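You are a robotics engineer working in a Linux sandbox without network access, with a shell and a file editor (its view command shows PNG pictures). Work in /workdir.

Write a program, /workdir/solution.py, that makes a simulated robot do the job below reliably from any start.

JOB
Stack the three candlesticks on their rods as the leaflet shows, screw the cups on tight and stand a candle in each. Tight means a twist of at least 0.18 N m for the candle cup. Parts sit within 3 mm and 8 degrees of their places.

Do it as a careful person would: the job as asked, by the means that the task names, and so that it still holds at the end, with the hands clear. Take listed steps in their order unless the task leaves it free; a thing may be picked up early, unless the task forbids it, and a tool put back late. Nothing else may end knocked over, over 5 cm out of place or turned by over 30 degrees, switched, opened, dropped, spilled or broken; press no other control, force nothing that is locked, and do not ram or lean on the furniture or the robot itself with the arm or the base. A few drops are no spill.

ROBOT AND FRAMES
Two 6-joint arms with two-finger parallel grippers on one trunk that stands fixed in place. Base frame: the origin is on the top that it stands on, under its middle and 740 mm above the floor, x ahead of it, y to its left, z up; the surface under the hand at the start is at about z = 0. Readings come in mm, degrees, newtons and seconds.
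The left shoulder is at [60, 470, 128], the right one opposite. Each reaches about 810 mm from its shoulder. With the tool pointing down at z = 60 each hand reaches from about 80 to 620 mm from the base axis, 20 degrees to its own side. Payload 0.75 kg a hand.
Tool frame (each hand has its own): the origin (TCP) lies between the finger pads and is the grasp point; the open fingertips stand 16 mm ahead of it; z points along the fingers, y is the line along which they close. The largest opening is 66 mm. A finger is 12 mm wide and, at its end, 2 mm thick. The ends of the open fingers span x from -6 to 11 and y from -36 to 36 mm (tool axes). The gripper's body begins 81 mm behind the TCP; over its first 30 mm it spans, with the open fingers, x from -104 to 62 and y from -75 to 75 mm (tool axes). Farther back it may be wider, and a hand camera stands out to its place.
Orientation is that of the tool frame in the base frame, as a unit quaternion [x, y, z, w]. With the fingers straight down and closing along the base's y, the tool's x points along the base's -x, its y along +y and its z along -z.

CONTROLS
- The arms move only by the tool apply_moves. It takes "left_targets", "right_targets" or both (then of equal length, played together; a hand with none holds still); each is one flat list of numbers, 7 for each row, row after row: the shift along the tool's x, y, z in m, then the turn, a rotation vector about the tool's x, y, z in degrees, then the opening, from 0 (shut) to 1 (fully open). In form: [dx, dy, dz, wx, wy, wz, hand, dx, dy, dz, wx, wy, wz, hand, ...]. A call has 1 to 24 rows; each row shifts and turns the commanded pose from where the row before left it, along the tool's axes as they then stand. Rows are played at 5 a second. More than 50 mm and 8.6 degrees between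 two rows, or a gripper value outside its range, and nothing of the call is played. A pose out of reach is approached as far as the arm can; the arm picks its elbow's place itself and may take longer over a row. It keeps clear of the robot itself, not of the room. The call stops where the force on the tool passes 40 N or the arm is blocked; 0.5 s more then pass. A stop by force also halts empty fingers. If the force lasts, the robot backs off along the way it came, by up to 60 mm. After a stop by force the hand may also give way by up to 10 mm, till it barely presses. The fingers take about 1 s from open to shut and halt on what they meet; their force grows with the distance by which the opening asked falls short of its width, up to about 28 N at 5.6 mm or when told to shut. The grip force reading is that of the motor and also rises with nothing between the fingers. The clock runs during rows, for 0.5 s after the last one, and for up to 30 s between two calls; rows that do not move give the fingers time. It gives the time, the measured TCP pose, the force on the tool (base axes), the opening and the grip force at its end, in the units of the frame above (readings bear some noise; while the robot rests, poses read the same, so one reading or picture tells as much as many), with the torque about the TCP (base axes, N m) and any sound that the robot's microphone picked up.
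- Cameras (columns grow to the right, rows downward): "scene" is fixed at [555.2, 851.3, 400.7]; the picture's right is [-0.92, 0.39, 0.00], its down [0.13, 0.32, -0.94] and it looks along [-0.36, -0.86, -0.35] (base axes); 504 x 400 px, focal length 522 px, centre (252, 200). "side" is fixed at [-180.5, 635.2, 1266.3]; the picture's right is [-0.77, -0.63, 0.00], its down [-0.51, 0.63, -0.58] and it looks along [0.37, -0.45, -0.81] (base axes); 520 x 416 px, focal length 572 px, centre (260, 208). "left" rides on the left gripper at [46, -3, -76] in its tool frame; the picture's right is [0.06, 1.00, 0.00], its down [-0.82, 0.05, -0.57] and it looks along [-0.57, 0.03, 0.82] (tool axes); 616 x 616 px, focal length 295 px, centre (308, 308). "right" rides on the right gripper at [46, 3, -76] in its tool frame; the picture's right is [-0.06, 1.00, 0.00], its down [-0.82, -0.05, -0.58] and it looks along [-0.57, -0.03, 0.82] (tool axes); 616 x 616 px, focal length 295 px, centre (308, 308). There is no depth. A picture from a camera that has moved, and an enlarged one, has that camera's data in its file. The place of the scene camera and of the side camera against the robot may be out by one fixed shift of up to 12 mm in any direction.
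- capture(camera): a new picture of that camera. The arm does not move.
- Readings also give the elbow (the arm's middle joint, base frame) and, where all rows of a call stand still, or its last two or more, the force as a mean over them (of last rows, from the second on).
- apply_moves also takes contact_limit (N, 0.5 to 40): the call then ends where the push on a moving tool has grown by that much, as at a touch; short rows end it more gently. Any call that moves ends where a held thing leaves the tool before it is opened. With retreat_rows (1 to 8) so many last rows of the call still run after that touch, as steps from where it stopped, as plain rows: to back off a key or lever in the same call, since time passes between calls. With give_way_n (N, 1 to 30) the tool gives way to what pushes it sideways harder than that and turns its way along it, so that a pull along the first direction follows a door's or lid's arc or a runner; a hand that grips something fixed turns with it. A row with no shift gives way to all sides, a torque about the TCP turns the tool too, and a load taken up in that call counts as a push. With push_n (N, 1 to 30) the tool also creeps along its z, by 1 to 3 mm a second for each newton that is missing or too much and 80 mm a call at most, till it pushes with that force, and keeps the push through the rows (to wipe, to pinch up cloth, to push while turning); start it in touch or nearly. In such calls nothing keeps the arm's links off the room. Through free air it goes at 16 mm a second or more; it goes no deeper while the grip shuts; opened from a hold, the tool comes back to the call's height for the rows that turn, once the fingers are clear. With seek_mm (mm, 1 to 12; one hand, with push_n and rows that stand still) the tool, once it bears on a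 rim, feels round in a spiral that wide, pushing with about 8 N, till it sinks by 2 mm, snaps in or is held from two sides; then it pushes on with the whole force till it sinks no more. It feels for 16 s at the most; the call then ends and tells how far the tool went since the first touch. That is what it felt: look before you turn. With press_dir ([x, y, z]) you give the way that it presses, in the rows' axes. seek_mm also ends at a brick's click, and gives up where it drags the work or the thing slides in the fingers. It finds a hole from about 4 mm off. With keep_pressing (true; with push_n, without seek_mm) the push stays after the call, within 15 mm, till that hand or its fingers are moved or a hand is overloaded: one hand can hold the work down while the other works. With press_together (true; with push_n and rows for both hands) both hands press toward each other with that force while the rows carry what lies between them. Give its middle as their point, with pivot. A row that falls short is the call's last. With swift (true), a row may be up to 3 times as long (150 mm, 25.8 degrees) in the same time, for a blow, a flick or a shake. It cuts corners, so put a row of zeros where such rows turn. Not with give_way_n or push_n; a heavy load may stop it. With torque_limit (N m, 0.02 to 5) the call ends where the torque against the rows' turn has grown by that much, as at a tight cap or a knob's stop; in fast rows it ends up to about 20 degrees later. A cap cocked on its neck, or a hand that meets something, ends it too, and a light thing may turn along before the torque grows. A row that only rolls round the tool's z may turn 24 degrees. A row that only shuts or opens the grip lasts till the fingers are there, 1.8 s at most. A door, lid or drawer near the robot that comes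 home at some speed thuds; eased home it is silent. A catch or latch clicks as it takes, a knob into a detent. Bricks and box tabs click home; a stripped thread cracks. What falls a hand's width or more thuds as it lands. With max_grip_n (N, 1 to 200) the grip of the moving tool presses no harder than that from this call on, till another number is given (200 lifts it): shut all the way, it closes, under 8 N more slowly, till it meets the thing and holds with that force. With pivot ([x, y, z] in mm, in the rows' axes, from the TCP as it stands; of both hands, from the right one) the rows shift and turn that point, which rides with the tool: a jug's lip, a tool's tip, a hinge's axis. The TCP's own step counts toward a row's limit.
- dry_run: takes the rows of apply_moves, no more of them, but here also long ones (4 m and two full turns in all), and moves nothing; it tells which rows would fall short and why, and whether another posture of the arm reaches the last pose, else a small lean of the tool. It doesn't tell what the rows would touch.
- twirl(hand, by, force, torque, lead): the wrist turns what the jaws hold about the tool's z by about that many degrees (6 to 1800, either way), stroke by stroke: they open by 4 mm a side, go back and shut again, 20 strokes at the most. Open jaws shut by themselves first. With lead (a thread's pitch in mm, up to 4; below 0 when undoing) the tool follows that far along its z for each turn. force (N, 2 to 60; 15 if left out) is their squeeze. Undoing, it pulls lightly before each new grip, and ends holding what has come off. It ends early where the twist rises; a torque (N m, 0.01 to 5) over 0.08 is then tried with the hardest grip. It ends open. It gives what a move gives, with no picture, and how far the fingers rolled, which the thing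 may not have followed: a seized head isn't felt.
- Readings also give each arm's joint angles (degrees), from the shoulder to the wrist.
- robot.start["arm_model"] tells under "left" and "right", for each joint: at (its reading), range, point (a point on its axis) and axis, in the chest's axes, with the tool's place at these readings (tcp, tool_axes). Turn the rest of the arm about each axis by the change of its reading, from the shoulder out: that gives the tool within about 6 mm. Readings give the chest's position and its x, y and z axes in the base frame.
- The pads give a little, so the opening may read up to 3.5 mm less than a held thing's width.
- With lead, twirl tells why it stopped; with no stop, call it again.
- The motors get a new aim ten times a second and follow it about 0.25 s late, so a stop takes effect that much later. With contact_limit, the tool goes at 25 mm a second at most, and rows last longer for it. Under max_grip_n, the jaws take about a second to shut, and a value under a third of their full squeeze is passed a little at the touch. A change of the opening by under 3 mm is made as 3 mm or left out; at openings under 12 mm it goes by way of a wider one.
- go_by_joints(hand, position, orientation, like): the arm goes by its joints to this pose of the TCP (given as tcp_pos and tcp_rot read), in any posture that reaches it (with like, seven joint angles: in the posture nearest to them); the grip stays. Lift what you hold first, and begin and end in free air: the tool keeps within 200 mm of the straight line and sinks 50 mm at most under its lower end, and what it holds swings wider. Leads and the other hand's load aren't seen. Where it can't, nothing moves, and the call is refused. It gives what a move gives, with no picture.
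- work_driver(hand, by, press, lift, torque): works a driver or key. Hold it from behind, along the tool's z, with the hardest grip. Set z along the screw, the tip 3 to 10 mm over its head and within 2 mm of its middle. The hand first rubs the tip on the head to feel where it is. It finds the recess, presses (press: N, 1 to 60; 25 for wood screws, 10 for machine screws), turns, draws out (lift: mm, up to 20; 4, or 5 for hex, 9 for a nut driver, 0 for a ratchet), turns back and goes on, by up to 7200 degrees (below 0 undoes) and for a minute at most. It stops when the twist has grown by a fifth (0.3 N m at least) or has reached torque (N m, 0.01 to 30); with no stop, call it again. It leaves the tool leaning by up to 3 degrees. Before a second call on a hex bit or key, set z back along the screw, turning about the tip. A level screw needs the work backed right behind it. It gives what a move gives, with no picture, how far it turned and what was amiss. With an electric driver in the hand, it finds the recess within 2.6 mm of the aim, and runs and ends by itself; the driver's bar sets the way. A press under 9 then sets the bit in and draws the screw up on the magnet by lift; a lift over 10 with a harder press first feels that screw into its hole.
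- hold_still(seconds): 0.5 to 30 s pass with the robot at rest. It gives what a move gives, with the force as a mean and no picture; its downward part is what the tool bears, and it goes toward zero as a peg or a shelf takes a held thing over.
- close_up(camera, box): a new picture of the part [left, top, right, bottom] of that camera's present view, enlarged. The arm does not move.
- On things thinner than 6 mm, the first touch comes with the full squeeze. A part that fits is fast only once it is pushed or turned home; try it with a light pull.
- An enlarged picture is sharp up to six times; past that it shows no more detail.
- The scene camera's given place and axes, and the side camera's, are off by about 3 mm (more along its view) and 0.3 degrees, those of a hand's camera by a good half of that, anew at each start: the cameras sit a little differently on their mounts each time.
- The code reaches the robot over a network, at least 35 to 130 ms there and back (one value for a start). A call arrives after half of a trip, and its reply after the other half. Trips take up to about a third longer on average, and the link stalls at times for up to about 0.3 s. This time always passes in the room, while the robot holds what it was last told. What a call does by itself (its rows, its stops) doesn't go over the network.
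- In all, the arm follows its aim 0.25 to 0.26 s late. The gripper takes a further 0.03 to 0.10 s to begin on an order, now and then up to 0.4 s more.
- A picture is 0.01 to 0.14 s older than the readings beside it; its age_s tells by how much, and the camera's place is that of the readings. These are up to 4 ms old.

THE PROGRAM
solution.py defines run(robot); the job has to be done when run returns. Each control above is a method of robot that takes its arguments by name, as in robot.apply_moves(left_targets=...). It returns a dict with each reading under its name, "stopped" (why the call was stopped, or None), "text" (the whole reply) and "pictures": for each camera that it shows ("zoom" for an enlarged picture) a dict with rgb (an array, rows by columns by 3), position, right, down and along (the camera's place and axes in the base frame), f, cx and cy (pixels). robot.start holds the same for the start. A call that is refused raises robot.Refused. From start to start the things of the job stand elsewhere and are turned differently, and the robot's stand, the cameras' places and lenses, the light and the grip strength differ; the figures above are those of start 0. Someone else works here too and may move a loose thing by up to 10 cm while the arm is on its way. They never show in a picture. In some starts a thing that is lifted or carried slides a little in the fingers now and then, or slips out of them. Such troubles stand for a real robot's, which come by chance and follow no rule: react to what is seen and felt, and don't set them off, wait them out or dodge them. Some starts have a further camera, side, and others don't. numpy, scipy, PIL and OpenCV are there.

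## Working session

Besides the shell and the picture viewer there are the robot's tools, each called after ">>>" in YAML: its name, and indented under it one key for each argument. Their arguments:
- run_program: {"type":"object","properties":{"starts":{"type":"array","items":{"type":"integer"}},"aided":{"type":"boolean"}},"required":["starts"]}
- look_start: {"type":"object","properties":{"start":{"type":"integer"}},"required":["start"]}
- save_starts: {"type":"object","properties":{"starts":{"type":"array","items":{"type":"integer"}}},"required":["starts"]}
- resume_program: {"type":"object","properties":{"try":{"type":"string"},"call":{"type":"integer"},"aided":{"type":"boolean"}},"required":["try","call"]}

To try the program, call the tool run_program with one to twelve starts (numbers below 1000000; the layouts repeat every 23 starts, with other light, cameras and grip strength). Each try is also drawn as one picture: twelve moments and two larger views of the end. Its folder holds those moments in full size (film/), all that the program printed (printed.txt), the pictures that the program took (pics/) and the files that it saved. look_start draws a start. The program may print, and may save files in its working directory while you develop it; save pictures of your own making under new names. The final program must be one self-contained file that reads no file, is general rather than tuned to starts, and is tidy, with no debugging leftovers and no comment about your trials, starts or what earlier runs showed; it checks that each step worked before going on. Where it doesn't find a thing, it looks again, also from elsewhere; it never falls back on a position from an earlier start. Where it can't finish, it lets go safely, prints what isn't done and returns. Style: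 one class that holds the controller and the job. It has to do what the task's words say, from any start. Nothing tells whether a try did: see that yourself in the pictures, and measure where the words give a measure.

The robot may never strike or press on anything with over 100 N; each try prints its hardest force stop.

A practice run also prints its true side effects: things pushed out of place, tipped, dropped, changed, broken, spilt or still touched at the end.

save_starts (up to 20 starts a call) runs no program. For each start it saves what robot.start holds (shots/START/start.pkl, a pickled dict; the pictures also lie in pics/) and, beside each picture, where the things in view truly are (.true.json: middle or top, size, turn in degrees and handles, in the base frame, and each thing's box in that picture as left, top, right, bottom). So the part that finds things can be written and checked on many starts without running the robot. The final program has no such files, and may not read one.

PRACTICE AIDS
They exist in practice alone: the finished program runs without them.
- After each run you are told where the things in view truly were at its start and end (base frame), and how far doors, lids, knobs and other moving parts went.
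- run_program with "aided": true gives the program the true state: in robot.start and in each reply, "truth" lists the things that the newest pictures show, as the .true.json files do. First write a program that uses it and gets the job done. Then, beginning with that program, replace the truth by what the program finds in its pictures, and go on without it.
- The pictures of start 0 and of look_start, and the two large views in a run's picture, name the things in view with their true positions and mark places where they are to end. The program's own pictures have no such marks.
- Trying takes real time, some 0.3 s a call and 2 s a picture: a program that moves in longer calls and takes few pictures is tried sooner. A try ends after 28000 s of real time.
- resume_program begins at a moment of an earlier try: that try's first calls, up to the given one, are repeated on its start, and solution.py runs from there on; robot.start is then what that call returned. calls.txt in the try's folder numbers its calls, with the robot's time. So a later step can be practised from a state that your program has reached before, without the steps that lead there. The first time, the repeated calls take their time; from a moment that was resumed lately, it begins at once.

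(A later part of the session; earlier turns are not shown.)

```bash
cd /workdir && cat src/45_map* src/50_plan*
```

```text
    # ---- The map of the table ------------------------------------------------------------

    def mosaic(self, views, height):
        """Brightness, warmth and redness in plan view, as most of the views see them."""
        stack = np.full((len(views), *PLAN_SHAPE, 3), np.inf, np.float32)
        for layer, view in zip(stack, views):
            tint, seen = self.flatten(self.register(view), self.tint(view), height)
            layer[seen] = tint[seen]
        stack.sort(0)
        count = np.isfinite(stack).sum(0)
        median = np.take_along_axis(stack, count[None] // 2, 0)[0]
        return np.moveaxis(np.where(count > 0, median, np.nan), -1, 0)

    @staticmethod
    def rectangle(likeness, size, top, span=90):
        """The prism of that size whose rim stands out best in a plan view, and by how much."""
        likeness = np.nan_to_num(np.clip(likeness, -1, 1)).astype(np.float32)
        inner = np.round(np.array(size) / PLAN_CELL).astype(int)
        boxes = np.array([inner - 10, inner, inner + 10])
        areas = np.diff(boxes.prod(1))

        def best_at(yaw):
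            warp = cv2.getRotationMatrix2D((PLAN_SHAPE[1] / 2, PLAN_SHAPE[0] / 2), yaw, 1)
            warp[:, 2] += 320 - np.array(PLAN_SHAPE[::-1]) / 2
            turned = cv2.warpAffine(likeness, warp, (640, 640))
            core, inside, whole = (cv2.boxFilter(turned, -1, box, normalize=False) for box in boxes)
            contrast = (inside - core) / areas[0] - (whole - inside) / areas[1]
            _, score, _, cell = cv2.minMaxLoc(contrast)
            cell = cv2.invertAffineTransform(warp) @ np.append(cell - (1 - inner % 2) / 2, 1)
            return score / 2, yaw, cell * PLAN_CELL + PLAN_CORNER

        rough = max(map(best_at, np.arange(-span, span, 3.0) - 90), key=lambda fit: fit[0])[1]
        score, yaw, centre = max(map(best_at, rough + np.arange(-2, 2.1, 0.4)), key=lambda fit: fit[0])
        return prism(centre, top, size=size, yaw=np.radians(yaw)), score

    def map_plank(self, views):
        """Finds the plank, and from it about where the rods are."""
        _, warm, red = self.mosaic(views, PLANK_TOP)
        likeness = np.minimum((red - 0.028) / 0.015, (warm + 0.15) / 0.03)
        plank, score = self.rectangle(likeness, PLANK_SIZE, PLANK_TOP)
        if score < 0.4:
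            return False
        along = turn(2, plank[6])[:, 0]
        if not self.rods:
            self.rods = [Record(stack=[]) for _ in ROD_TIPS]
        elif along @ (self.rods[2].tip - self.rods[0].tip) < 0:
            along = -along
        for i, rod in enumerate(self.rods):
            rod.tip = np.append(plank[:2], ROD_TIPS[i]) + along * (i - 1) * ROD_SPACING
        self.plank = plank
        return True

    def map_table(self, views):
        """Finds the mat, the rack, the leaflet and whatever else stands behind the mat."""
        bright, warm, red = self.mosaic(views, MAT_TOP / 2)
        brown = np.minimum((red + 0.022) / 0.012, (warm + 0.17) / 0.03)
        self.mat = self.rectangle(brown, MAT_SIZE, MAT_TOP, 30)[0]
        away = turn(2, self.mat[6])[:2, 1]
        behind = (self.cells - self.mat[:2]) @ away - MAT_SIZE[1] / 2
        paper = np.where((behind > -30) & (behind < 130), (-0.2 - warm) / 0.04, 0)
        paper = cv2.morphologyEx(np.nan_to_num(paper), cv2.MORPH_CLOSE, np.ones((1, 17)))
        foot = self.rectangle(paper, (LEAFLET_WIDTH, 60), 0, 30)[0]
        leaflet = prism(foot[:2] + turn(2, foot[6])[:2, 1] * 120, LEAFLET_TOP, 0,
                        (LEAFLET_WIDTH, 300), foot[6], LEAFLET_SLOPE)
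        odd = (behind > 50) & ((warm < -0.22) | (bright < -0.3) | (red > 0.04))
        odd = cv2.morphologyEx(np.uint8(odd), cv2.MORPH_OPEN, np.ones((11, 11)))[::8, ::8] > 0
        others = [prism(cell, 220, 18) for cell in self.cells[::8, ::8][odd]
                  if distances(np.append(cell, 0), leaflet)[0] > 40]
        bright, warm, red = self.mosaic(views, RACK_TOP)
        pale = np.minimum.reduce([(-0.02 - red) / 0.012, (bright - 0.08) / 0.08, (warm + 0.1) / 0.03])
        rack = self.rectangle(pale, RACK_SIZE, RACK_TOP)[0]
        bases = [prism(shoulder, top, radius) for shoulder in SHOULDER.values()
                 for top, radius in ((22, 105), (85, 68), (165, 55))]
        post = [prism((0, 0), 50, 60), prism((0, 0), 900, 32)]
        wall = prism(self.mat[:2] + turn(2, self.mat[6])[:2, 0] * (MAT_SIZE[0] / 2 + WALL_GAP + 200),
                     2000, size=(400, 2000), yaw=self.mat[6])
        self.fixtures = [leaflet, rack, wall, *others, *bases, *post]

    def floor(self, point):
        """The height of the mat or the table under a point."""
        return MAT_TOP if distances(point * [1, 1, 0], self.mat)[0] < 0 else 0.0

    def bulk(self, part):
        """A loose part as an obstacle."""
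        top = part.centre[2] + self.resting_height(part.kind, -part.axis)
        lean = np.hypot(*part.axis[:2])
        length = max(2 * HALF[part.kind] * lean - RADIUS[part.kind], 0)
        return prism(part.centre, top + 6 * (part.kind == "candle") * part.axis[2], RADIUS[part.kind],
                     (length, 0), np.arctan2(part.axis[1], part.axis[0]))

    @staticmethod
    def plank_under(tips):
        along = tips[2] - tips[0]
        return prism(tips[1], PLANK_TOP, size=PLANK_SIZE, yaw=np.arctan2(along[1], along[0]))

    def move_rod(self, rod, point):
        rod.tip = np.append(point[:2], rod.tip[2])
        self.plank = self.plank_under([rod.tip for rod in self.rods])

    def obstacles(self, *spared):
        """All that stands on the table, the plank first, but for the spared parts and rods."""
        prisms = [self.plank.copy(), *self.fixtures]
        prisms += [self.bulk(part) for part in self.parts if not any(part is s for s in spared)]
        for rod in self.rods:
            if any(rod is s for s in spared):
                prisms[0][2] -= 16
                continue
            prisms.append(prism(rod.tip, rod.tip[2], 4))
            prisms += [self.bulk(Record(kind=part.kind, centre=self.on_axis(rod, part.height), axis=UP))
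                       for part in rod.stack]
        return np.array(prisms)

    @staticmethod
    def on_axis(rod, height):
        return np.append(rod.tip[:2], height)

    @staticmethod
    def stack_top(rod):
        return max((part.height + HALF[part.kind] for part in rod.stack), default=PLANK_TOP)

    def plausible(self, part):
        """Whether a part that was seen rests on something, and is none that is already known."""
        lowest = part.centre[2] - self.resting_height(part.kind, part.axis)
        supports = np.array([self.plank, self.fixtures[1]])
        below = distances(part.centre * [1, 1, 0], supports) < 10
        return (-7 < lowest < supports[below, 2].max(initial=MAT_TOP) + 7
                and distances(part.centre, self.obstacles()[1:]).min() > 6)

    # ---- Keeping clear of things ---------------------------------------------------------

    @staticmethod
    def finger_balls(gap):
        right = FINGER + [0, gap / 2, 0, 0]
        return np.vstack([right, right * [1, -1, 1, 1]])

    @staticmethod
    def load_balls(load):
        radius, half = RADIUS[load.kind], HALF[load.kind]
        size = min(radius, half)
        offsets = np.vstack([ring(6) * (radius - size), np.linspace(-UP, UP, 5) * (half - size)])
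        return np.c_[load.centre + offsets @ frame(load.axis).T, np.full(len(offsets), size)]

    def clearance(self, hand, q, gap, prisms, load=None):
        """For each posture, how far the arm keeps from the prisms, and how far from the ground.

        All but the fingers and the load count as thicker than they are.
        """
        balls = np.vstack([self.finger_balls(gap), *([self.load_balls(load)] if load else []), BODY])
        position, rotation = self.pose(hand, q)
        elbow, wrist, nominal, _ = self.links(hand, q)
        forearm = wrist[:, None] + (elbow - wrist)[:, None] * FOREARM_BALLS[:, :1]
        points = np.hstack([position[:, None] + balls[:, :3] @ np.swapaxes(rotation, 1, 2), forearm])
        radii = np.r_[balls[:, 3], FOREARM_BALLS[:, 1]]
        berth = BERTH * (np.arange(len(radii)) >= len(balls) - len(BODY))
        near = prisms[(distances(position, prisms).min(0) < 330) | (prisms[:, 2] > 400)]
        own_base = distances(points + (nominal - position)[:, None], KEEP_OUT[hand])[..., 0]
        free = np.minimum(distances(points, near).min(-1, initial=999) - berth, own_base) - radii
        ground = np.minimum(distances(points, self.mat)[..., 0], points[..., 2]) - radii
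        return free.min(1), (ground - 4 * (radii > 10)).min(1)

    @staticmethod
    def off_base(hand, position):
        """How far a hand that is close by its arm's base has to draw away from it as it rises."""
        offset = (position - SHOULDER[hand]) * [1, 1, 0]
        return unit(offset) * np.clip((195 - np.linalg.norm(offset, axis=-1, keepdims=True)) / 45, 0, 1.3)

    def raised(self, hand, q, rise):
        """A posture with the wrist higher up, drawn in as far as its reach needs."""
        _, wrist, _, rotation = self.links(hand, q)
        offset = wrist + UP * rise - SHOULDER[hand]
        farthest = np.sqrt(max(max(585, np.linalg.norm(wrist - SHOULDER[hand])) ** 2 - offset[2] ** 2, 1))
        offset[:2] *= min(1, farthest / np.hypot(*offset[:2]))
        q = self.angles(hand, SHOULDER[hand] + offset + rotation[:, 2] * TOOL, rotation)
        return np.clip(q, LOW[hand], HIGH[hand])

    def route(self, hand, goal):
        """The corners of a short joint path to a posture that keeps clear of everything."""
        arm, start, prisms = self.arms[hand], self.arms[hand].aim, self.obstacles()
        best, rises = None, (0, 40, 90, 150, 230)
        for up, down in sorted(product(rises, rises), key=sum):
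            corners = [start, self.raised(hand, start, up), self.raised(hand, goal, down), goal]
            path = np.vstack([start, self.paced(hand, corners, 0.45, ease=False)])
            gap = self.finger_gap(hand)
            free = np.minimum(*self.clearance(hand, path, gap, prisms, arm.load))
            run = np.r_[0, np.cumsum(self.step_sizes(hand, path))] * 12
            need = np.minimum(np.minimum(free[0] + run, free[-1] + run[-1] - run), 32) - 2
            lack = (need - free).max()
            if best is None or lack < best[0] - 1:
                best = lack, corners[1:]
            if lack <= 0:
                break
        return best[1]

    def travel(self, hand, goal):
        """Takes a hand to a posture, with the other one out of its way."""
        for other, arm in self.arms.items():
            if other != hand and not arm.parked:
                self.park(other)
        self.go(hand, goal)

    def go(self, hand, goal):
        self.arms[hand].trim = np.zeros(3)
        for _ in range(3):
            stopped = self.drive(hand, self.route(hand, goal))
            if not stopped and np.linalg.norm(self.tool(hand)[0] - self.pose(hand, goal)[0]) < 22:
                return
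            self.recover(hand)
        raise RuntimeError(f"the {hand} arm is blocked")

    def recover(self, hand):
        """After a stop: rises a little, makes the command known again and checks on the load."""
        self.set_gap(hand, self.arms[hand].gap)
        position, rotation = self.tool(hand)
        self.line(hand, position + UP * 20, rotation)
        self.sync(hand)
        self.check_load(hand)

    def check_load(self, hand):
        arm = self.arms[hand]
        if arm.load and not self.holds(hand, arm.load.kind):
            kind, arm.load = arm.load.kind, None
            self.lose(kind, self.tool(hand)[0], f"slipped out of the {hand} hand")

    def lose(self, kind, point, how):
        """Notes where a part was last known to be, and breaks off what was being done with it."""
        self.lost.append((kind, point))
        raise RuntimeError(f"a {kind} {how}")

    def lookout(self, hand, x, y, z, heading, lean):
        side = SIDE[hand]
        return self.solve(hand, np.array([x, y * side, z], float), facing_down(heading * side, lean))[0]

    def park(self, hand):
        self.go(hand, self.lookout(hand, *PARKING))
        self.arms[hand].parked = True

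    # ---- Choosing how to hold things -----------------------------------------------------

    @staticmethod
    def hold(kind, tilt):
        """A part's pose in the tool's axes, when held at that tilt."""
        height, reach = GRIP[kind] if abs(tilt) < 120 else (0, 9)
        axis = facing_down(0, tilt)[2]
        pad = np.array([0 if kind == "cup" else PAD_X, 0, reach])
        return Record(kind=kind, axis=axis, centre=pad - axis * height)

    @staticmethod
    def opening(kind):
        return min(2 * RADIUS[kind] + (22 if kind == "cup" else 14), FULL_GAP)

    def way_out(self, hand, position, rotation):
        """The direction in which open fingers leave a part: up, and away from a base close by."""
        out, closing = UP + self.off_base(hand, position), rotation[..., 1]
        return unit(out - closing * (out * closing).sum(-1, keepdims=True))

    @staticmethod
    def carrying(load, centre, axis, like):
        """The tool pose, turned least from `like`, that puts a load at a pose."""
        rotation = swing(like @ load.axis, axis) @ like
        return centre - rotation @ load.centre, rotation

    def ways(self, hand, load, centre, axis, rise, prisms, slack=0.0):
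        """The ways round in which a hand can bring a load to a pose from above, best first."""
        rotation = frame(axis) @ turn(2, np.radians(np.arange(0, 360, 7.5))) @ frame(load.axis).T
        position = centre - rotation @ load.centre
        above = position + self.way_out(hand, position, rotation) * rise
        q, usable = self.solve(hand, np.stack([position, above]), np.stack([rotation] * 2), slack)
        kept = np.nonzero(usable.all(0) & (rotation[:, 2, 2] < -0.3))[0]
        if not len(kept):
            return []
        q, gap = q[:, kept], self.opening(load.kind)
        free, ground = (values.reshape(2, -1).min(0)
                        for values in self.clearance(hand, q.reshape(-1, 6), gap, prisms))
        spare = np.minimum(q - LOW[hand], HIGH[hand] - q).min((0, 2))
        cost = (40 * np.exp(-free / 6) + 4 * np.exp(-free / 25) + 3 * np.exp(-ground)
                + 3 * np.exp(-spare / 0.1) + q[0, :, 3] ** 2 + 0.25 * q[0, :, 5] ** 2
                + 3 * rotation[kept, 2, 1] ** 2
                + sum(12 * np.exp(-((q[0] - way.q) ** 2).sum(1) / 0.15)
                      for way in self.shunned if way.hand == hand))
        return [Record(hand=hand, position=position[kept[i]], rotation=rotation[kept[i]],
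                       q=q[0, i], above=q[1, i], cost=cost[i])
                for i in np.argsort(cost) if cost[i] < 120]

    def choose(self, ways, task):
        """The best of the ways; it is noted, to be shunned if a setback follows."""
        if not ways:
            raise RuntimeError(f"there is no way to {task}")
        self.chosen = ways[:1]
        return ways[0]

    def costs(self, kind, centre, axis, rise, prisms, tilts=TILTS):
        """The cost of holding a part at a pose, for each hand and tilt that can."""
        options = {(hand, tilt): self.ways(hand, self.hold(kind, tilt), centre, axis, rise, prisms)
                   for hand in SIDE for tilt in tilts}
        return {key: ways[0].cost for key, ways in options.items() if ways}

    def seat(self, kind, rod):
        """A part's centre on a rod: where it comes to rest, and where it is about to go on."""
        rest = self.stack_top(rod) + HALF[kind] - CUP_DEPTH * (kind == "candle")
        entry = max(self.stack_top(rod), rod.tip[2]) + HALF[kind]
        return self.on_axis(rod, rest), self.on_axis(rod, entry)

    def fitting_ways(self, hand, load, rod, slack=0.0):
        """The ways round in which a hand can put a load on a rod."""
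        rest, entry = self.seat(load.kind, rod)
        lowest = self.on_axis(rod, max(rest[2], self.lowest_release(load, rod)))
        return self.ways(hand, load, lowest, UP, entry[2] - lowest[2] + 16, self.obstacles(rod), slack)

    @staticmethod
    def lowest_release(load, rod):
        """The height of a load's centre at which the rod's tip nears the palm."""
        return rod.tip[2] - (PALM - 7 + load.centre[2]) / max(-load.axis[2], 0.5)

    def fitting_costs(self, kind, rod):
        """The cost of putting a part on a rod, for each hand and tilt that can."""
        tilts = {"cup": (0,), "candle": (0, 10, 20, 30, 40)}.get(kind, (0, 10, 20, 30))
        options = {(hand, tilt): self.fitting_ways(hand, self.hold(kind, tilt), rod)
                   for hand in SIDE for tilt in tilts}
        return {(hand, tilt): ways[0].cost + ((tilt - 17) / 14) ** 2
                for (hand, tilt), ways in options.items() if ways}

    def picking_costs(self, part):
        return self.costs(part.kind, part.centre, part.axis, HOVER, self.obstacles(part))

    @staticmethod
    def cheapest(first, second):
        """The least cost of one hold that does for two poses, and that hold."""
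        return min(((first[key] + second[key], key) for key in first if key in second),
                   default=(1000, None))

    def free_spots(self, part, prisms):
        """Roomy, level places within easy reach of both hands, or else of one."""
        cells = self.cells[::4, ::4].reshape(-1, 2)
        cells = np.c_[cells, np.zeros(len(cells))][(abs(cells - [310, 0]) < [200, 420]).all(1)]
        room = distances(cells, prisms).min(1)
        edge = abs(distances(cells, self.mat + [0, 0, 900, 0, 0, 0, 0, 0])[:, 0])
        beyond = []
        for hand, side in SIDE.items():
            x, y, _ = (cells - SHOULDER[hand]).T
            beyond.append(np.maximum.reduce([np.hypot(x, y) - 570, -side * y * 0.33 - x, 0 * x]))
        size = max(RADIUS[part.kind], HALF[part.kind] * (part.axis[2] < 0.7))
        left, spots = (room > size + 16) & (edge > size + 5), []
        for shares in [(1, 1)] * 6 + [(1, 0.1), (0.1, 1)] * 3:
            worth = np.where(left, np.minimum(room, 85) - np.dot(shares, beyond), -np.inf)
            if left.any():
                spots.append(cells[worth.argmax()])
                left &= np.linalg.norm(cells - spots[-1], axis=1) > 40
        return [spot + UP * self.floor(spot) for spot in spots]

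    def relay(self, part, picking, fitting):
        """Where and how best to set a part down on its way: cost, hold, centre and axis."""
        kind, prisms, options = part.kind, self.obstacles(part), []
        spots = self.free_spots(part, prisms)
        for axes in ([UP], ring(8)):
            for spot, axis in product(spots, axes):
                centre = spot + UP * self.resting_height(kind, axis)
                there = self.costs(kind, centre, axis, HOVER, prisms)
                cost, key = self.cheapest(picking, there)
                slanted = [c + 20 for (_, tilt), c in there.items() if 35 < abs(tilt) < 55]
                onward = min([self.cheapest(there, fitting)[0], *(slanted if axis[2] < 0.5 else [])])
                options.append((cost + onward, key, centre, axis))
            if options and (part.axis[2] > 0.7 or min(option[0] for option in options) < 60):
                break
        return min(options, key=lambda option: option[0], default=(1000, None, None, None))

    def next_move(self, kind, rods):
        """The part to take and its rod, by the pairing that is easiest as a whole."""
        parts = [part for part in self.parts if part.kind == kind]
        picking = [self.picking_costs(part) for part in parts]
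        fitting = [self.fitting_costs(kind, rod) for rod in rods]
        table = np.array([[min(self.cheapest(a, b)[0], 25 + min(a.values(), default=200)) + 30 * part.misses
                           for b in fitting] for a, part in zip(picking, parts)])
        i, j = min(zip(*linear_sum_assignment(table)), key=lambda pair: table[pair])
        return parts[i], rods[j], picking[i], fitting[j]
```

```bash
cd /workdir && cat src/55_find* src/70_job* src/90_run*
```

```text
    # ---- Finding things ------------------------------------------------------------------

    def vantages(self, point, height, hands=SIDE):
        """Postures that show a point from close by, each next one from a new side."""
        options = []
        for hand, tilt in product(hands, (0, 20, 35)):
            load = self.hold("disc", tilt)
            ways = self.ways(hand, load, point + UP * height, UP, 0, self.obstacles())
            options += [way for way in ways if way.cost < 9]
        chosen = []
        for way in options:
            way.eye = way.position + way.rotation @ self.arms[way.hand].eye
        while options and len(chosen) < 3:
            chosen.append(min(options, key=lambda way: way.cost + sum(
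                20 * np.exp(-np.linalg.norm(way.eye - other.eye) / 35) for other in chosen)))
        return chosen

    def sight_rod(self, hand, rod, reach):
        fit = self.inspect(hand, "rod", rod.tip, [UP], reach, 0.25, upright=True, scales=(1,))
        return fit if fit and abs(fit.centre[2] - rod.tip[2]) < 12 else None

    def measure_rods(self):
        """Sights the rods' tips from several sides, and calibrates the arms on them too."""
        groups = [Record(kind="rod", centre=rod.tip, axis=UP, sightings=[]) for rod in self.rods]
        for hand, (rod, group) in product(SIDE, zip(self.rods, groups)):
            for way in self.vantages(rod.tip, 45, [hand]):
                self.travel(hand, way.q)
                group.sightings += filter(None, [self.sight_rod(hand, rod, 9)])
        groups = [group for group in groups if len(group.sightings) > 1]
        self.adjust(self.groups + groups)
        for rod, group in product(self.rods, groups):
            if np.linalg.norm(group.centre - rod.tip) < 20:
                self.move_rod(rod, group.centre)
        self.rods_known = len(groups) == len(self.rods)

    def adopt(self, sighting):
        """Takes a part that was seen into the list of loose parts."""
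        part = Record(kind=sighting.kind, misses=0)
        self.note(part, sighting)
        self.parts.append(part)
        return part

    def note(self, part, sighting):
        """Takes over a part's pose, as upright or as lying level if it nearly is."""
        part.centre, part.axis = sighting.centre.copy(), sighting.axis
        if part.axis[2] > np.cos(np.radians(4)):
            part.axis = UP
        elif abs(part.axis[2]) < np.sin(np.radians(3)):
            part.axis = unit(part.axis * [1, 1, 0])
        part.centre[2] = max(part.centre[2], self.resting_height(part.kind, part.axis) - 2)

    def forget(self, part):
        self.parts = [other for other in self.parts if other is not part]

    def missing(self, kind):
        """How many parts of a kind are unaccounted for; one that keeps failing may be a false one."""
        known = [part for part in self.parts if part.misses < 2]
        known += [part for rod in self.rods for part in rod.stack]
        return COUNT[kind] - sum(part.kind == kind for part in known)

    def survey(self):
        """Looks the table over, calibrates the arms and finds the parts and the rods."""
        views, sightings, self.parts, self.groups = [], [], [], []
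        for hand in SIDE:
            self.sync(hand)
            self.park(hand)
        for hand in SIDE:
            first = []
            for lookout in LOOKOUTS[-1::-3]:
                self.travel(hand, self.lookout(hand, *lookout))
                first.append(self.capture(hand))
            self.calibrate_camera(hand, first)
            for lookout in LOOKOUTS:
                self.travel(hand, self.lookout(hand, *lookout))
                views.append(self.capture(hand))
                sightings += self.spot(views[-1], COUNT)
        groups = self.calibrate_arms(sightings)
        self.map_table(views)
        if not self.map_plank(views):
            self.find_rods()
        for group in groups:
            if group.support > 0.25 and self.missing(group.kind) > 0 and self.plausible(group):
                self.groups.append(group)
                self.adopt(group)
        self.measure_rods()
        for part, group in zip(self.parts, self.groups):
            self.note(part, group)
        for group in groups:
            if self.missing(group.kind) > 0 and self.plausible(group):
                self.search([group.kind], group.centre, everywhere=False)
        self.search(COUNT)

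    def fresh_lookouts(self):
        """Postures near the lookouts, a new choice each time, that keep clear of everything."""
        for hand, lookout in product(SIDE, LOOKOUTS):
            shifted = lookout + self.random.uniform(-1, 1, 5) * [25, 25, 0, 25, 0] - [0, 0, 25, 0, 0]
            goal = self.lookout(hand, *shifted)
            for _ in range(5):
                if self.clearance(hand, goal[None], FULL_GAP, self.obstacles())[0][0] > 25:
                    yield hand, goal
                    break
                goal = self.raised(hand, goal, 30)

    def look_from(self, hand, goal):
        self.arms[hand].gap = FULL_GAP
        self.travel(hand, goal)
        return self.capture(hand)

    def search(self, kinds, near=None, everywhere=True):
        """Looks for missing parts, first near a point and then from all the lookouts."""
        postures = [(way.hand, way.q) for height in (120, 190) if near is not None
                    for way in self.vantages(near * [1, 1, 0], height)[:2 + everywhere]]
        for hand, goal in chain(postures, self.fresh_lookouts() if everywhere else []):
            kinds = [kind for kind in kinds if self.missing(kind) > 0]
            if not kinds:
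                return
            prisms = self.obstacles()

            def unexplained(point):
                on_plank = distances(point * [1, 1, 0], self.plank)[0] < 5
                return distances(point, prisms).min() > 0 and (on_plank or not 45 < point[2] < 70)

            for fit in self.spot(self.look_from(hand, goal), kinds, unexplained, (MAT_TOP, PLANK_TOP)):
                if fit.score > 0.28 and self.missing(fit.kind) > 0 and self.plausible(fit):
                    self.adopt(fit)

    def sight_rods(self):
        """Looks at the top of each rod that has no candle on it; tells whether all were seen."""
        for rod in self.rods:
            if rod.stack and rod.stack[-1].kind == "candle":
                continue
            for way in self.vantages(self.on_axis(rod, max(self.stack_top(rod), rod.tip[2])), 60):
                self.travel(way.hand, way.q)
                if self.find_top(way.hand, rod) is not None:
                    break
            else:
                return False
        return True

    def find_rods(self):
        """Finds the rods anew, and if they are not near their old places, the plank first."""
        if not self.rods or not self.sight_rods():
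            views = [self.look_from(hand, goal) for hand, goal in self.fresh_lookouts()]
            if not self.map_plank(views) or not self.sight_rods():
                raise RuntimeError("the plank with its rods was not found")
        self.rods_known = True

    # ---- The job -------------------------------------------------------------------------

    def move_one(self, kind, rods):
        """Takes one part of a kind to one of the rods, or to a spot on the way there."""
        if not any(part.kind == kind for part in self.parts):
            raise RuntimeError(f"no loose {kind} was found")
        part, rod, picking, fitting = self.next_move(kind, rods)
        cost, key = self.cheapest(picking, fitting)
        spot = None
        if cost > 25:
            relay_cost, relay_key, *relay_spot = self.relay(part, picking, fitting)
            if relay_cost + 10 < cost:
                key, spot = relay_key, relay_spot
        part.misses += 1
        if key is None:
            raise RuntimeError(f"a {kind} is out of reach")
        hand, tilt = key
        self.pick(hand, part, tilt)
        if spot:
            self.set_down(hand, *spot)
        elif kind == "cup":
            self.screw_on(hand, rod)
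        else:
            self.put_on(hand, rod)
        self.chosen, self.shunned = [], self.shunned if spot else []

    def regroup(self):
        """After a setback: frees the hands and finds what is no longer where it was."""
        self.free_hands()
        if not self.rods_known:
            self.find_rods()
        while self.lost:
            self.retrieve(*self.lost.pop())
        for rod in self.rods:
            if any(part.loose for part in rod.stack):
                self.screw_on_again(rod)

    def retrieve(self, kind, near):
        """Looks for a missing part on the table, and then on the rods that are due to get one."""
        self.search([kind], near)
        for rod in self.open_places(kind, dict(STEPS)[kind]):
            if self.missing(kind) > 0 and self.sits(kind, rod) and kind == "cup":
                rod.stack[-1].loose, rod.stack[-1].start = True, rod.stack[-1].height + 5

    def free_hands(self):
        for hand, arm in self.arms.items():
            if arm.load:
                self.put_aside(hand)

    def persist(self, action, tries):
        """Repeats an action, through setbacks, until it has nothing left to do."""
        for _ in range(tries):
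            try:
                if not action():
                    return True
            except RuntimeError as setback:
                print(f"Setback: {setback}.")
            except self.robot.Refused as refusal:
                print(f"Setback: {refusal}")
                for hand in SIDE:
                    self.sync(hand)
            self.chosen, self.shunned = [], self.shunned + self.chosen
        return False

    def open_places(self, kind, numbers):
        return [self.rods[i] for i in numbers if all(part.kind != kind for part in self.rods[i].stack)]

    def advance(self, kind, numbers):
        """Works on a step of the leaflet; tells whether there was anything left to do."""
        if not any(part.kind == kind and part.misses not in (2, 5) for part in self.parts):
            self.lost = self.lost or [(kind, None)]
        self.regroup()
        rods = self.open_places(kind, numbers)
        if rods:
            outer = [rod for rod in rods if rod is not self.rods[1]]
            self.move_one(kind, outer if outer and kind == "candle" else rods)
        return bool(rods)

    def build(self):
        """Does the whole job, or as much of it as can be done in order."""
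        steps = list(STEPS)
        if self.persist(self.survey, 2):
            self.persist(self.draw_plank, 2)
            while steps and self.persist(partial(self.advance, *steps[0]), 10 + 4 * len(steps[0][1])):
                steps.pop(0)
        self.persist(self.free_hands, 3)
        for hand in SIDE:
            self.persist(partial(self.park, hand), 2)
        for kind, numbers in steps:
            count = len(self.open_places(kind, numbers) if self.rods else numbers)
            print(f"Not done: {count} of {len(numbers)} in the step '{kind}'.")


def run(robot):
    cv2.setNumThreads(1)
    CandlestickBuilder(robot).build()
```

```bash
cd /workdir && cat src/60_handle*
```

```text
    # ---- Picking up and setting down -----------------------------------------------------

    def holds(self, hand, kind):
        return -8 < self.finger_gap(hand) - 2 * RADIUS[kind] < 4

    def close_in(self, hand, position, rotation, heights, tolerance=0.0, leeway=0):
        """Comes down toward a pose in free air, each step correcting what the last left over.

        From the third step on it ends as soon as the tool is in line within the tolerance.
        If the robot keeps the hand off its base, the aim is shifted by up to the leeway.
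        """
        arm, out = self.arms[hand], self.way_out(hand, position, rotation)
        for number, height in enumerate(heights):
            stopped = self.line(hand, position + out * height, rotation)
            miss = self.tool(hand)[0] - position - out * height
            if stopped or np.linalg.norm(miss) > (9 if number == len(heights) - 1 else 18):
                self.recover(hand)
                shift = unit(self.off_base(hand, position)) * 3
                if stopped == "out of reach" and leeway > 0 and shift.any():
                    return self.close_in(hand, position + shift, rotation, heights, 0, leeway - 3)
                raise RuntimeError(f"the {hand} hand met something")
            if number >= 2 and np.hypot(miss[0], miss[1]) < tolerance:
                break
            if np.linalg.norm(miss) > 0.4:
                arm.trim = arm.trim - np.clip(0.75 * miss, -3, 3)

    def withdraw(self, hand, rise):
        """Lifts the hand straight off what is between its fingers."""
        arm = self.arms[hand]
        position, rotation = self.pose(hand, arm.aim)
        position = np.append((position - arm.trim)[:2], self.tool(hand)[0][2])
        if self.line(hand, position + self.way_out(hand, position, rotation) * rise, rotation):
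            self.recover(hand)

    def look_again(self, hand, part):
        """Measures a loose part anew; it is forgotten if it is gone."""
        axes = np.vstack([part.axis, self.postures(part.kind)])
        fit = (self.inspect(hand, part.kind, part.centre, cone(part.axis, 9, 7), 10, 0.3, 0.1)
               or self.inspect(hand, part.kind, part.centre, axes, 22, 0.24, 0.1))
        if not fit:
            self.forget(part)
            self.lose(part.kind, part.centre, "was not where it had been")
        if part.kind in BEADS and fit.score < 0.45 and np.linalg.norm(fit.centre - part.centre) < 5:
            fit.axis = part.axis
        if part.kind in REVERSIBLE and fit.axis[2] < 0.3 and fit.axis @ part.axis < 0:
            fit.axis = -fit.axis
        self.note(part, fit)

    def pick(self, hand, part, tilt):
        """Takes a loose part up."""
        load, kind = self.hold(part.kind, tilt), part.kind
        for _ in range(3):
            ways = self.ways(hand, load, part.centre, part.axis, HOVER, self.obstacles(part), 0.5)
            way = self.choose(ways, f"come at a {kind}")
            self.arms[hand].gap = self.opening(kind)
            self.travel(hand, way.above)
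            centre, axis = part.centre, part.axis
            self.look_again(hand, part)
            if np.linalg.norm(part.centre - centre) < 7 and angle_between(part.axis, axis) < 8:
                break
        else:
            raise RuntimeError(f"a {kind} looked different from each side")
        position, rotation = self.carrying(load, part.centre, part.axis, way.rotation)
        self.close_in(hand, position, rotation, (24, 8, 0), leeway=9)
        self.set_gap(hand, 0)
        if not self.holds(hand, kind):
            self.set_gap(hand, self.opening(kind))
            self.withdraw(hand, HOVER)
            self.look_again(hand, part)
            raise RuntimeError(f"the fingers missed a {kind}")
        position, rotation = self.tool(hand)
        load.centre = (part.centre - position) @ rotation * [1, 0, 1]
        self.arms[hand].load = load
        self.forget(part)
        self.withdraw(hand, HOVER)
        self.measure_load(hand)

    def measure_load(self, hand):
        """Looks at how the load sits in the fingers."""
        load = self.arms[hand].load
        position, rotation = self.tool(hand)
        centre, axis = position + rotation @ load.centre, rotation @ load.axis
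        axes = [rotation @ turn(1, np.radians(lean)) @ load.axis for lean in range(-24, 25, 6)]
        fit = self.inspect(hand, load.kind, centre, axes, 7, scales=(0.96, 1, 1.04))
        if fit:
            load.centre = (fit.centre - fit.view.tcp) @ fit.view.tool
            load.axis = fit.axis @ fit.view.tool * np.sign(fit.axis @ axis)
        self.check_load(hand)

    def let_go(self, hand):
        arm = self.arms[hand]
        self.set_gap(hand, self.opening(arm.load.kind))
        arm.load = None

    def set_down(self, hand, centre, axis):
        """Puts the load down on a free spot."""
        load = self.arms[hand].load
        way = self.choose(self.ways(hand, load, centre, axis, HOVER / 2, self.obstacles(), 0.5),
                          f"set a {load.kind} down")
        self.travel(hand, way.above)
        self.measure_load(hand)
        position, rotation = self.carrying(load, centre, axis, way.rotation)
        self.close_in(hand, position, rotation, (12, 5))
        self.line(hand, position - UP * 1.5, rotation, 0.15)
        self.let_go(hand)
        part = self.adopt(Record(kind=load.kind, centre=centre, axis=axis))
        self.withdraw(hand, HOVER)
        self.look_again(hand, part)

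    def put_aside(self, hand):
        """Frees a hand by setting its load down on a free spot, upright if it can."""
        load, prisms = self.arms[hand].load, self.obstacles()
        spots, options = self.free_spots(Record(kind=load.kind, axis=ring(1)[0]), prisms), []
        for axis, spot in product([UP, *ring(8)], spots):
            centre = spot + UP * self.resting_height(load.kind, axis)
            options += [(way.cost + 15 * (1 - axis[2]), centre, axis)
                        for way in self.ways(hand, load, centre, axis, HOVER / 2, prisms)[:1]]
        if options:
            return self.set_down(hand, *min(options, key=lambda option: option[0])[1:])
        self.let_go(hand)
        self.lose(load.kind, self.tool(hand)[0], "could not be set down")

    # ---- Bringing the rods within reach --------------------------------------------------

    def shortfall(self, tips):
        """By how much in all the hands, pointing straight down, fall short of the rods' tips."""
        lacks = []
        for hand, side in SIDE.items():
            offsets = tips + UP * (TOOL + 55) - SHOULDER[hand]
            waist = self.solve(hand, tips + UP * 20, facing_down(0))[0][:, 0] * -side
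            beyond = (waist - np.radians(max(np.abs(WAIST[hand])) - 1.5)) * np.hypot(*offsets.T[:2])
            lacks.append(np.maximum(np.linalg.norm(offsets, axis=1) - 597, beyond))
        return np.maximum(np.min(lacks, 0), 0).sum()

    def plan_drag(self, origin):
        """The rod to draw the plank by, the shift, and where the rods' tips will then be."""
        tips, options = np.array([rod.tip for rod in self.rods]), []
        for number, way, length in product(range(3), ring(24), range(5, 66, 5)):
            moved = tips + way * length
            if number != 1:
                trail = tips[number] + (tips[1] - tips[number]) * 2.4
                along = unit((trail - moved[number]) * [1, 1, 0])
                spacing = abs(np.arange(3) - number)[:, None] * ROD_SPACING
                moved[:, :2] = (moved[number] + along * spacing)[:, :2]
            if (np.linalg.norm(moved[1] - origin[1]) > 42
                    or angle_between(moved[2] - moved[0], origin[2] - origin[0]) > 18):
                continue
            plank = self.plank_under(moved)
            crowding = sum(max(RADIUS[part.kind] + 6 - distances(part.centre * [1, 1, 0], plank)[0], 0)
                           for part in self.parts)
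            cost = 2 * self.shortfall(moved) + 0.2 * np.linalg.norm(moved - tips) + 0.7 * crowding
            options.append((cost, self.rods[number], way * length, moved))
        return min(options, key=lambda option: option[0], default=(0, None, None, tips))[1:]

    def draw_plank(self):
        """Slides the plank a little, by a bare rod, if a cup could not be screwed on where it is."""
        origin = np.array([rod.tip for rod in self.rods])
        for _ in range(3):
            lack = self.shortfall(np.array([rod.tip for rod in self.rods]))
            if lack < 3:
                return
            rod, shift, tips = self.plan_drag(origin)
            if self.shortfall(tips) > lack - 2:
                return
            options = [(way, grip) for hand, tilt in product(SIDE, (0, 10, 20, 30))
                       for grip in [self.hold("rod", tilt)]
                       for way in self.ways(hand, grip, rod.tip, UP, 85, self.obstacles(rod))]
            if not options:
                return
            way, grip = min(options, key=lambda option: option[0].cost
                            - 2 * abs(option[0].rotation[:, 1] @ unit(shift)))
            hand = way.hand
            self.arms[hand].gap = self.opening("rod")
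            self.travel(hand, way.above)
            self.find_top(hand, rod)
            position, rotation = self.carrying(grip, rod.tip, UP, way.rotation)
            self.close_in(hand, position, rotation, (40, 15, 0))
            self.set_gap(hand, 0)
            self.rods_known = False
            for share in (0.5, 1, 1):
                self.line(hand, position + shift * share + UP * 2, rotation, 0.1)
                miss = (self.tool(hand)[0] - position - shift * share) * [1, 1, 0]
                self.arms[hand].trim = self.arms[hand].trim - np.clip(0.7 * miss, -6, 6)
            self.relax(hand, 1)
            self.set_gap(hand, self.opening("rod"))
            self.withdraw(hand, 85)
            for each, tip in zip(self.rods, tips):
                self.move_rod(each, tip)
            self.find_rods()

    # ---- Putting parts on the rods -------------------------------------------------------

    def shows(self, hand, points):
        """Which points, given in tool axes, the camera sees past the load and the fingers."""
        arm, load = self.arms[hand], self.arms[hand].load
        sight = arm.eye + (points[:, None] - arm.eye) * np.linspace(0.1, 1, 40)[:, None]
        along = (sight - load.centre) @ load.axis
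        aside = np.linalg.norm(cross(sight - load.centre, load.axis), axis=-1)
        margin = RADIUS["cup"] - 2 if load.kind == "candle" else 6
        behind = (abs(along) < HALF[load.kind] + 1) & (aside < RADIUS[load.kind] + margin)
        balls = self.finger_balls(2 * RADIUS[load.kind])
        apart = np.linalg.norm(sight[:, :, None] - balls[:, :3], axis=-1) - balls[:, 3]
        seen = (points - arm.eye) @ arm.gaze.T
        in_view = abs(seen[:, :2]).max(1) < 0.85 * seen[:, 2]
        return in_view & ~behind.any(1) & (apart.min((1, 2)) > 7)

    def peek(self, hand, rod, like):
        """A posture near the way onto a rod from which the camera sees the rod's top."""
        load = self.arms[hand].load
        entry = self.seat(load.kind, rod)[1]
        position, rotation = self.carrying(load, entry, UP, like)
        offsets = np.array(list(product(range(-60, 41, 10), range(-50, 51, 10), range(12, 61, 8))))
        offsets = offsets @ frame(UP, -rotation[:, 0] + rotation[:, 2]).T
        q, usable = self.solve(hand, position + offsets, rotation)
        points = (entry - UP * HALF[load.kind] - position - offsets) @ rotation
        sight = unit((points - self.arms[hand].eye) @ rotation.T)
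        cost = np.linalg.norm(offsets, axis=1) + 50 * np.hypot(*sight.T[:2]) / -sight[:, 2]
        options = np.nonzero(usable & self.shows(hand, points))[0]
        if not len(options):
            return self.solve(hand, position + UP * 14, rotation)[0]
        options = options[np.argsort(cost[options])][:60]
        free = self.clearance(hand, q[options], 2 * RADIUS[load.kind], self.obstacles(), load)[0]
        return q[options[np.argmin(cost[options] + 10 * np.maximum(11 - free, 0))]]

    def find_top(self, hand, rod):
        """Where the top of a rod, or of the cup on it, is seen to be; None if it is not seen."""
        if self.stack_top(rod) > rod.tip[2]:
            fit = self.sight_cup(hand, self.on_axis(rod, rod.stack[-1].height))
            top = fit and fit.centre + UP * HALF["cup"]
        else:
            fit = self.sight_rod(hand, rod, 6) or self.sight_rod(hand, rod, 20)
            ray = fit and fit.centre - fit.view.eye
            top = fit and fit.view.eye + ray * (rod.tip[2] - fit.view.eye[2]) / ray[2]
        if fit:
            self.move_rod(rod, top)
        return top

    def sight_cup(self, hand, centre):
        return (self.inspect(hand, "cup", centre, [UP], 6, 0.26, 0.3, upright=True)
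                or self.inspect(hand, "cup", centre, [UP], 20, 0.19, 0.3, upright=True))

    def load_centre(self, hand):
        position, rotation = self.tool(hand)
        return position + rotation @ self.arms[hand].load.centre

    def lower(self, hand, start, depth, rotation):
        """Lowers the load from a centre, with a light push if it sticks; gives how far it sank."""
        origin, asked, sunk = start - rotation @ self.arms[hand].load.centre, 0.0, 0.0
        while sunk < depth - 1.5:
            further = min(asked + (7 if sunk < 5 else 22), sunk + 22, depth + min(asked - sunk, 9))
            if further < asked + 1:
                break
            asked = further
            if self.line(hand, origin - UP * asked, rotation, 0.17):
                self.recover(hand)
                return 0.0
            sunk = start[2] - self.load_centre(hand)[2]
        if asked > sunk + 4:
            self.relax(hand)
        return start[2] - self.load_centre(hand)[2]

    def line_up(self, hand, rod):
        """Brings the load just over a rod or its cup; gives the centre at entry and the tool's axes."""
        load = self.arms[hand].load
        for _ in range(3):
            ways = self.fitting_ways(hand, load, rod, 0.7)
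            way = self.choose(ways, f"bring a {load.kind} to its rod")
            self.travel(hand, self.peek(hand, rod, way.rotation))
            self.measure_load(hand)
            expected, top = rod.tip, self.find_top(hand, rod)
            if top is None:
                self.rods_known = False
                raise RuntimeError("a rod was not where it had been")
            if np.linalg.norm(rod.tip - expected) < 5:
                break
        entry = top + UP * HALF[load.kind]
        position, rotation = self.carrying(load, entry, UP, way.rotation)
        tolerance = 0.4 if load.kind in ("cup", "candle") else 0.7
        self.close_in(hand, position, rotation, (12, 8, 5, 4, 3, 2.5, 2), tolerance)
        return entry, rotation

    def put_on(self, hand, rod):
        """Threads the load onto a rod, or stands it in the rod's cup, and checks that it sits."""
        load = self.arms[hand].load
        rest = self.seat(load.kind, rod)[0][2]
        for _ in range(4):
            entry, rotation = self.line_up(hand, rod)
            depth = entry[2] - max(rest + 0.5, self.lowest_release(load, rod))
            sunk = self.lower(hand, entry, depth, rotation)
            if sunk > min(depth - 3, 9):
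                break
            self.withdraw(hand, 15 + max(sunk, 0))
        else:
            raise RuntimeError(f"a {load.kind} would not go on")
        self.let_go(hand)
        self.withdraw(hand, max(sunk + 22, HOVER))
        self.check_seat(hand, load.kind, rod)

    def sits(self, kind, rod, hand=None):
        """Looks whether a part sits in its place, from elsewhere if need be, and counts it."""
        rest = self.seat(kind, rod)[0]
        rod.stack.append(Record(kind=kind, height=rest[2], loose=False))
        top = self.on_axis(rod, max(rod.tip[2], self.stack_top(rod)))
        try:
            for way in [None] * bool(hand) + self.vantages(top, 40):
                if way:
                    hand = way.hand
                    self.travel(hand, way.q)
                fit = self.inspect(hand, kind, rest, cone(UP, 6, 6), 6, colour=0.05)
                scale = [1, 1, 0.5 if kind == "cup" else 0.8]
                if fit and np.linalg.norm((fit.centre - rest) * scale) < 4.5:
                    return True
        except RuntimeError as setback:
            print(f"Setback: {setback}.")
        rod.stack.pop()
        return False

    def check_seat(self, hand, kind, rod):
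        if not self.sits(kind, rod, hand):
            self.lose(kind, rod.tip, "did not come to sit in its place")

    # ---- Screwing the cups on ------------------------------------------------------------

    def start_thread(self, hand, rod):
        """Presses the cup lightly onto its rod and turns it, until it is seen to have gone on."""
        load = self.arms[hand].load
        for _ in range(5):
            entry, rotation = self.line_up(hand, rod)
            self.line(hand, entry - UP * (THREAD_LEAD_IN + 1) - rotation @ load.centre, rotation, 0.17)
            self.relax(hand, PRESS)
            angle = self.joints(hand)[5]
            self.twist(hand, HIGH[hand][5], 0.3, torque_limit=SNUG)
            self.measure_load(hand)
            centre = self.load_centre(hand)
            self.relax(hand)
            if centre[2] < entry[2] - THREAD_LEAD_IN / 2:
                self.let_go(hand)
                return centre
            self.twist(hand, max(angle - 1, LOW[hand][5]), 0.5)  # Frees it, had it just caught.
            self.withdraw(hand, 20)
            self.sync(hand)
        raise RuntimeError("a cup would not go on")

    def regrip(self, hand, rod, angle, pad):
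        """Turns the open hand back and takes the cup anew; gives where the cup is."""
        centre = self.on_axis(rod, rod.stack[-1].height)
        self.twist(hand, angle, 0.95)
        fit = self.sight_cup(hand, centre)
        if not fit:
            self.withdraw(hand, HOVER)
            fit = self.sight_cup(hand, centre)
        if not fit:
            rod.stack.pop()
            self.rods_known = False
            self.lose("cup", centre, "came off its rod")
        self.move_rod(rod, fit.centre)
        rod.stack[-1].height = fit.centre[2]
        grip = self.hold("cup", 0)
        grip.centre[0] = pad
        position, rotation = self.carrying(grip, fit.centre, UP, self.tool(hand)[1])
        self.close_in(hand, position, rotation, (1, 0.5, 0, 0, 0), 0.6)
        self.set_gap(hand, 0)
        return fit.centre

    def stroke(self, hand, by, speed, torque, drift):
        """Turns the cup on and lets go of it; tells whether the twist grew to that torque.

        Meanwhile the hand presses down and against the plank's drift, to keep the plank in place.
        """
        self.relax(hand, PRESS, -np.clip(drift, -6, 6) * [1, 1, 0])
        goal = min(self.arms[hand].aim[5] + np.radians(by), HIGH[hand][5])
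        stopped = self.twist(hand, goal, speed, torque_limit=torque)
        if stopped and torque > SNUG:
            self.twist(hand, self.arms[hand].aim[5] + np.radians(6), speed, torque_limit=1.0)
        self.relax(hand)
        self.set_gap(hand, self.opening("cup"))
        if stopped:
            self.recover(hand)
        return "torque" in (stopped or "")

    def tighten(self, hand, rod):
        """Runs a cup that is on its rod down to the plate, slowly at the end, and tightens it."""
        start, torques = self.on_axis(rod, rod.stack[-1].start), list(TIGHT)
        for _ in range(14):
            drift = self.regrip(hand, rod, LOW[hand][5] + 0.05, 0) - start
            if not self.stroke(hand, 360, 0.4 if drift[2] > -1.8 else 0.22, SNUG, drift):
                continue
            drift = self.regrip(hand, rod, -0.5, PAD_X) - start
            if drift[2] > -2.5:
                self.set_gap(hand, self.opening("cup"))
                continue
            if self.stroke(hand, 45, 0.12, torques[0], drift):
                break
            torques = torques[1:] or torques
        else:
            print("Not done: a cup did not come tight.")
        self.withdraw(hand, HOVER)
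        rod.stack.pop()
        self.check_seat(hand, "cup", rod)

    def screw_on(self, hand, rod):
        height = self.start_thread(hand, rod)[2]
        rod.stack.append(Record(kind="cup", height=height, start=height, loose=True))
        self.tighten(hand, rod)

    def screw_on_again(self, rod):
        """Comes back to a cup that is on its rod but not yet tight."""
        grip, centre = self.hold("cup", 0), self.on_axis(rod, rod.stack[-1].height)
        ways = [way for hand in SIDE
                for way in self.ways(hand, grip, centre, UP, 25, self.obstacles(rod), 0.7)]
        way = self.choose(sorted(ways, key=lambda way: way.cost), "come at a cup on its rod")
        self.arms[way.hand].gap = self.opening("cup")
        self.travel(way.hand, way.above)
        self.tighten(way.hand, rod)
```

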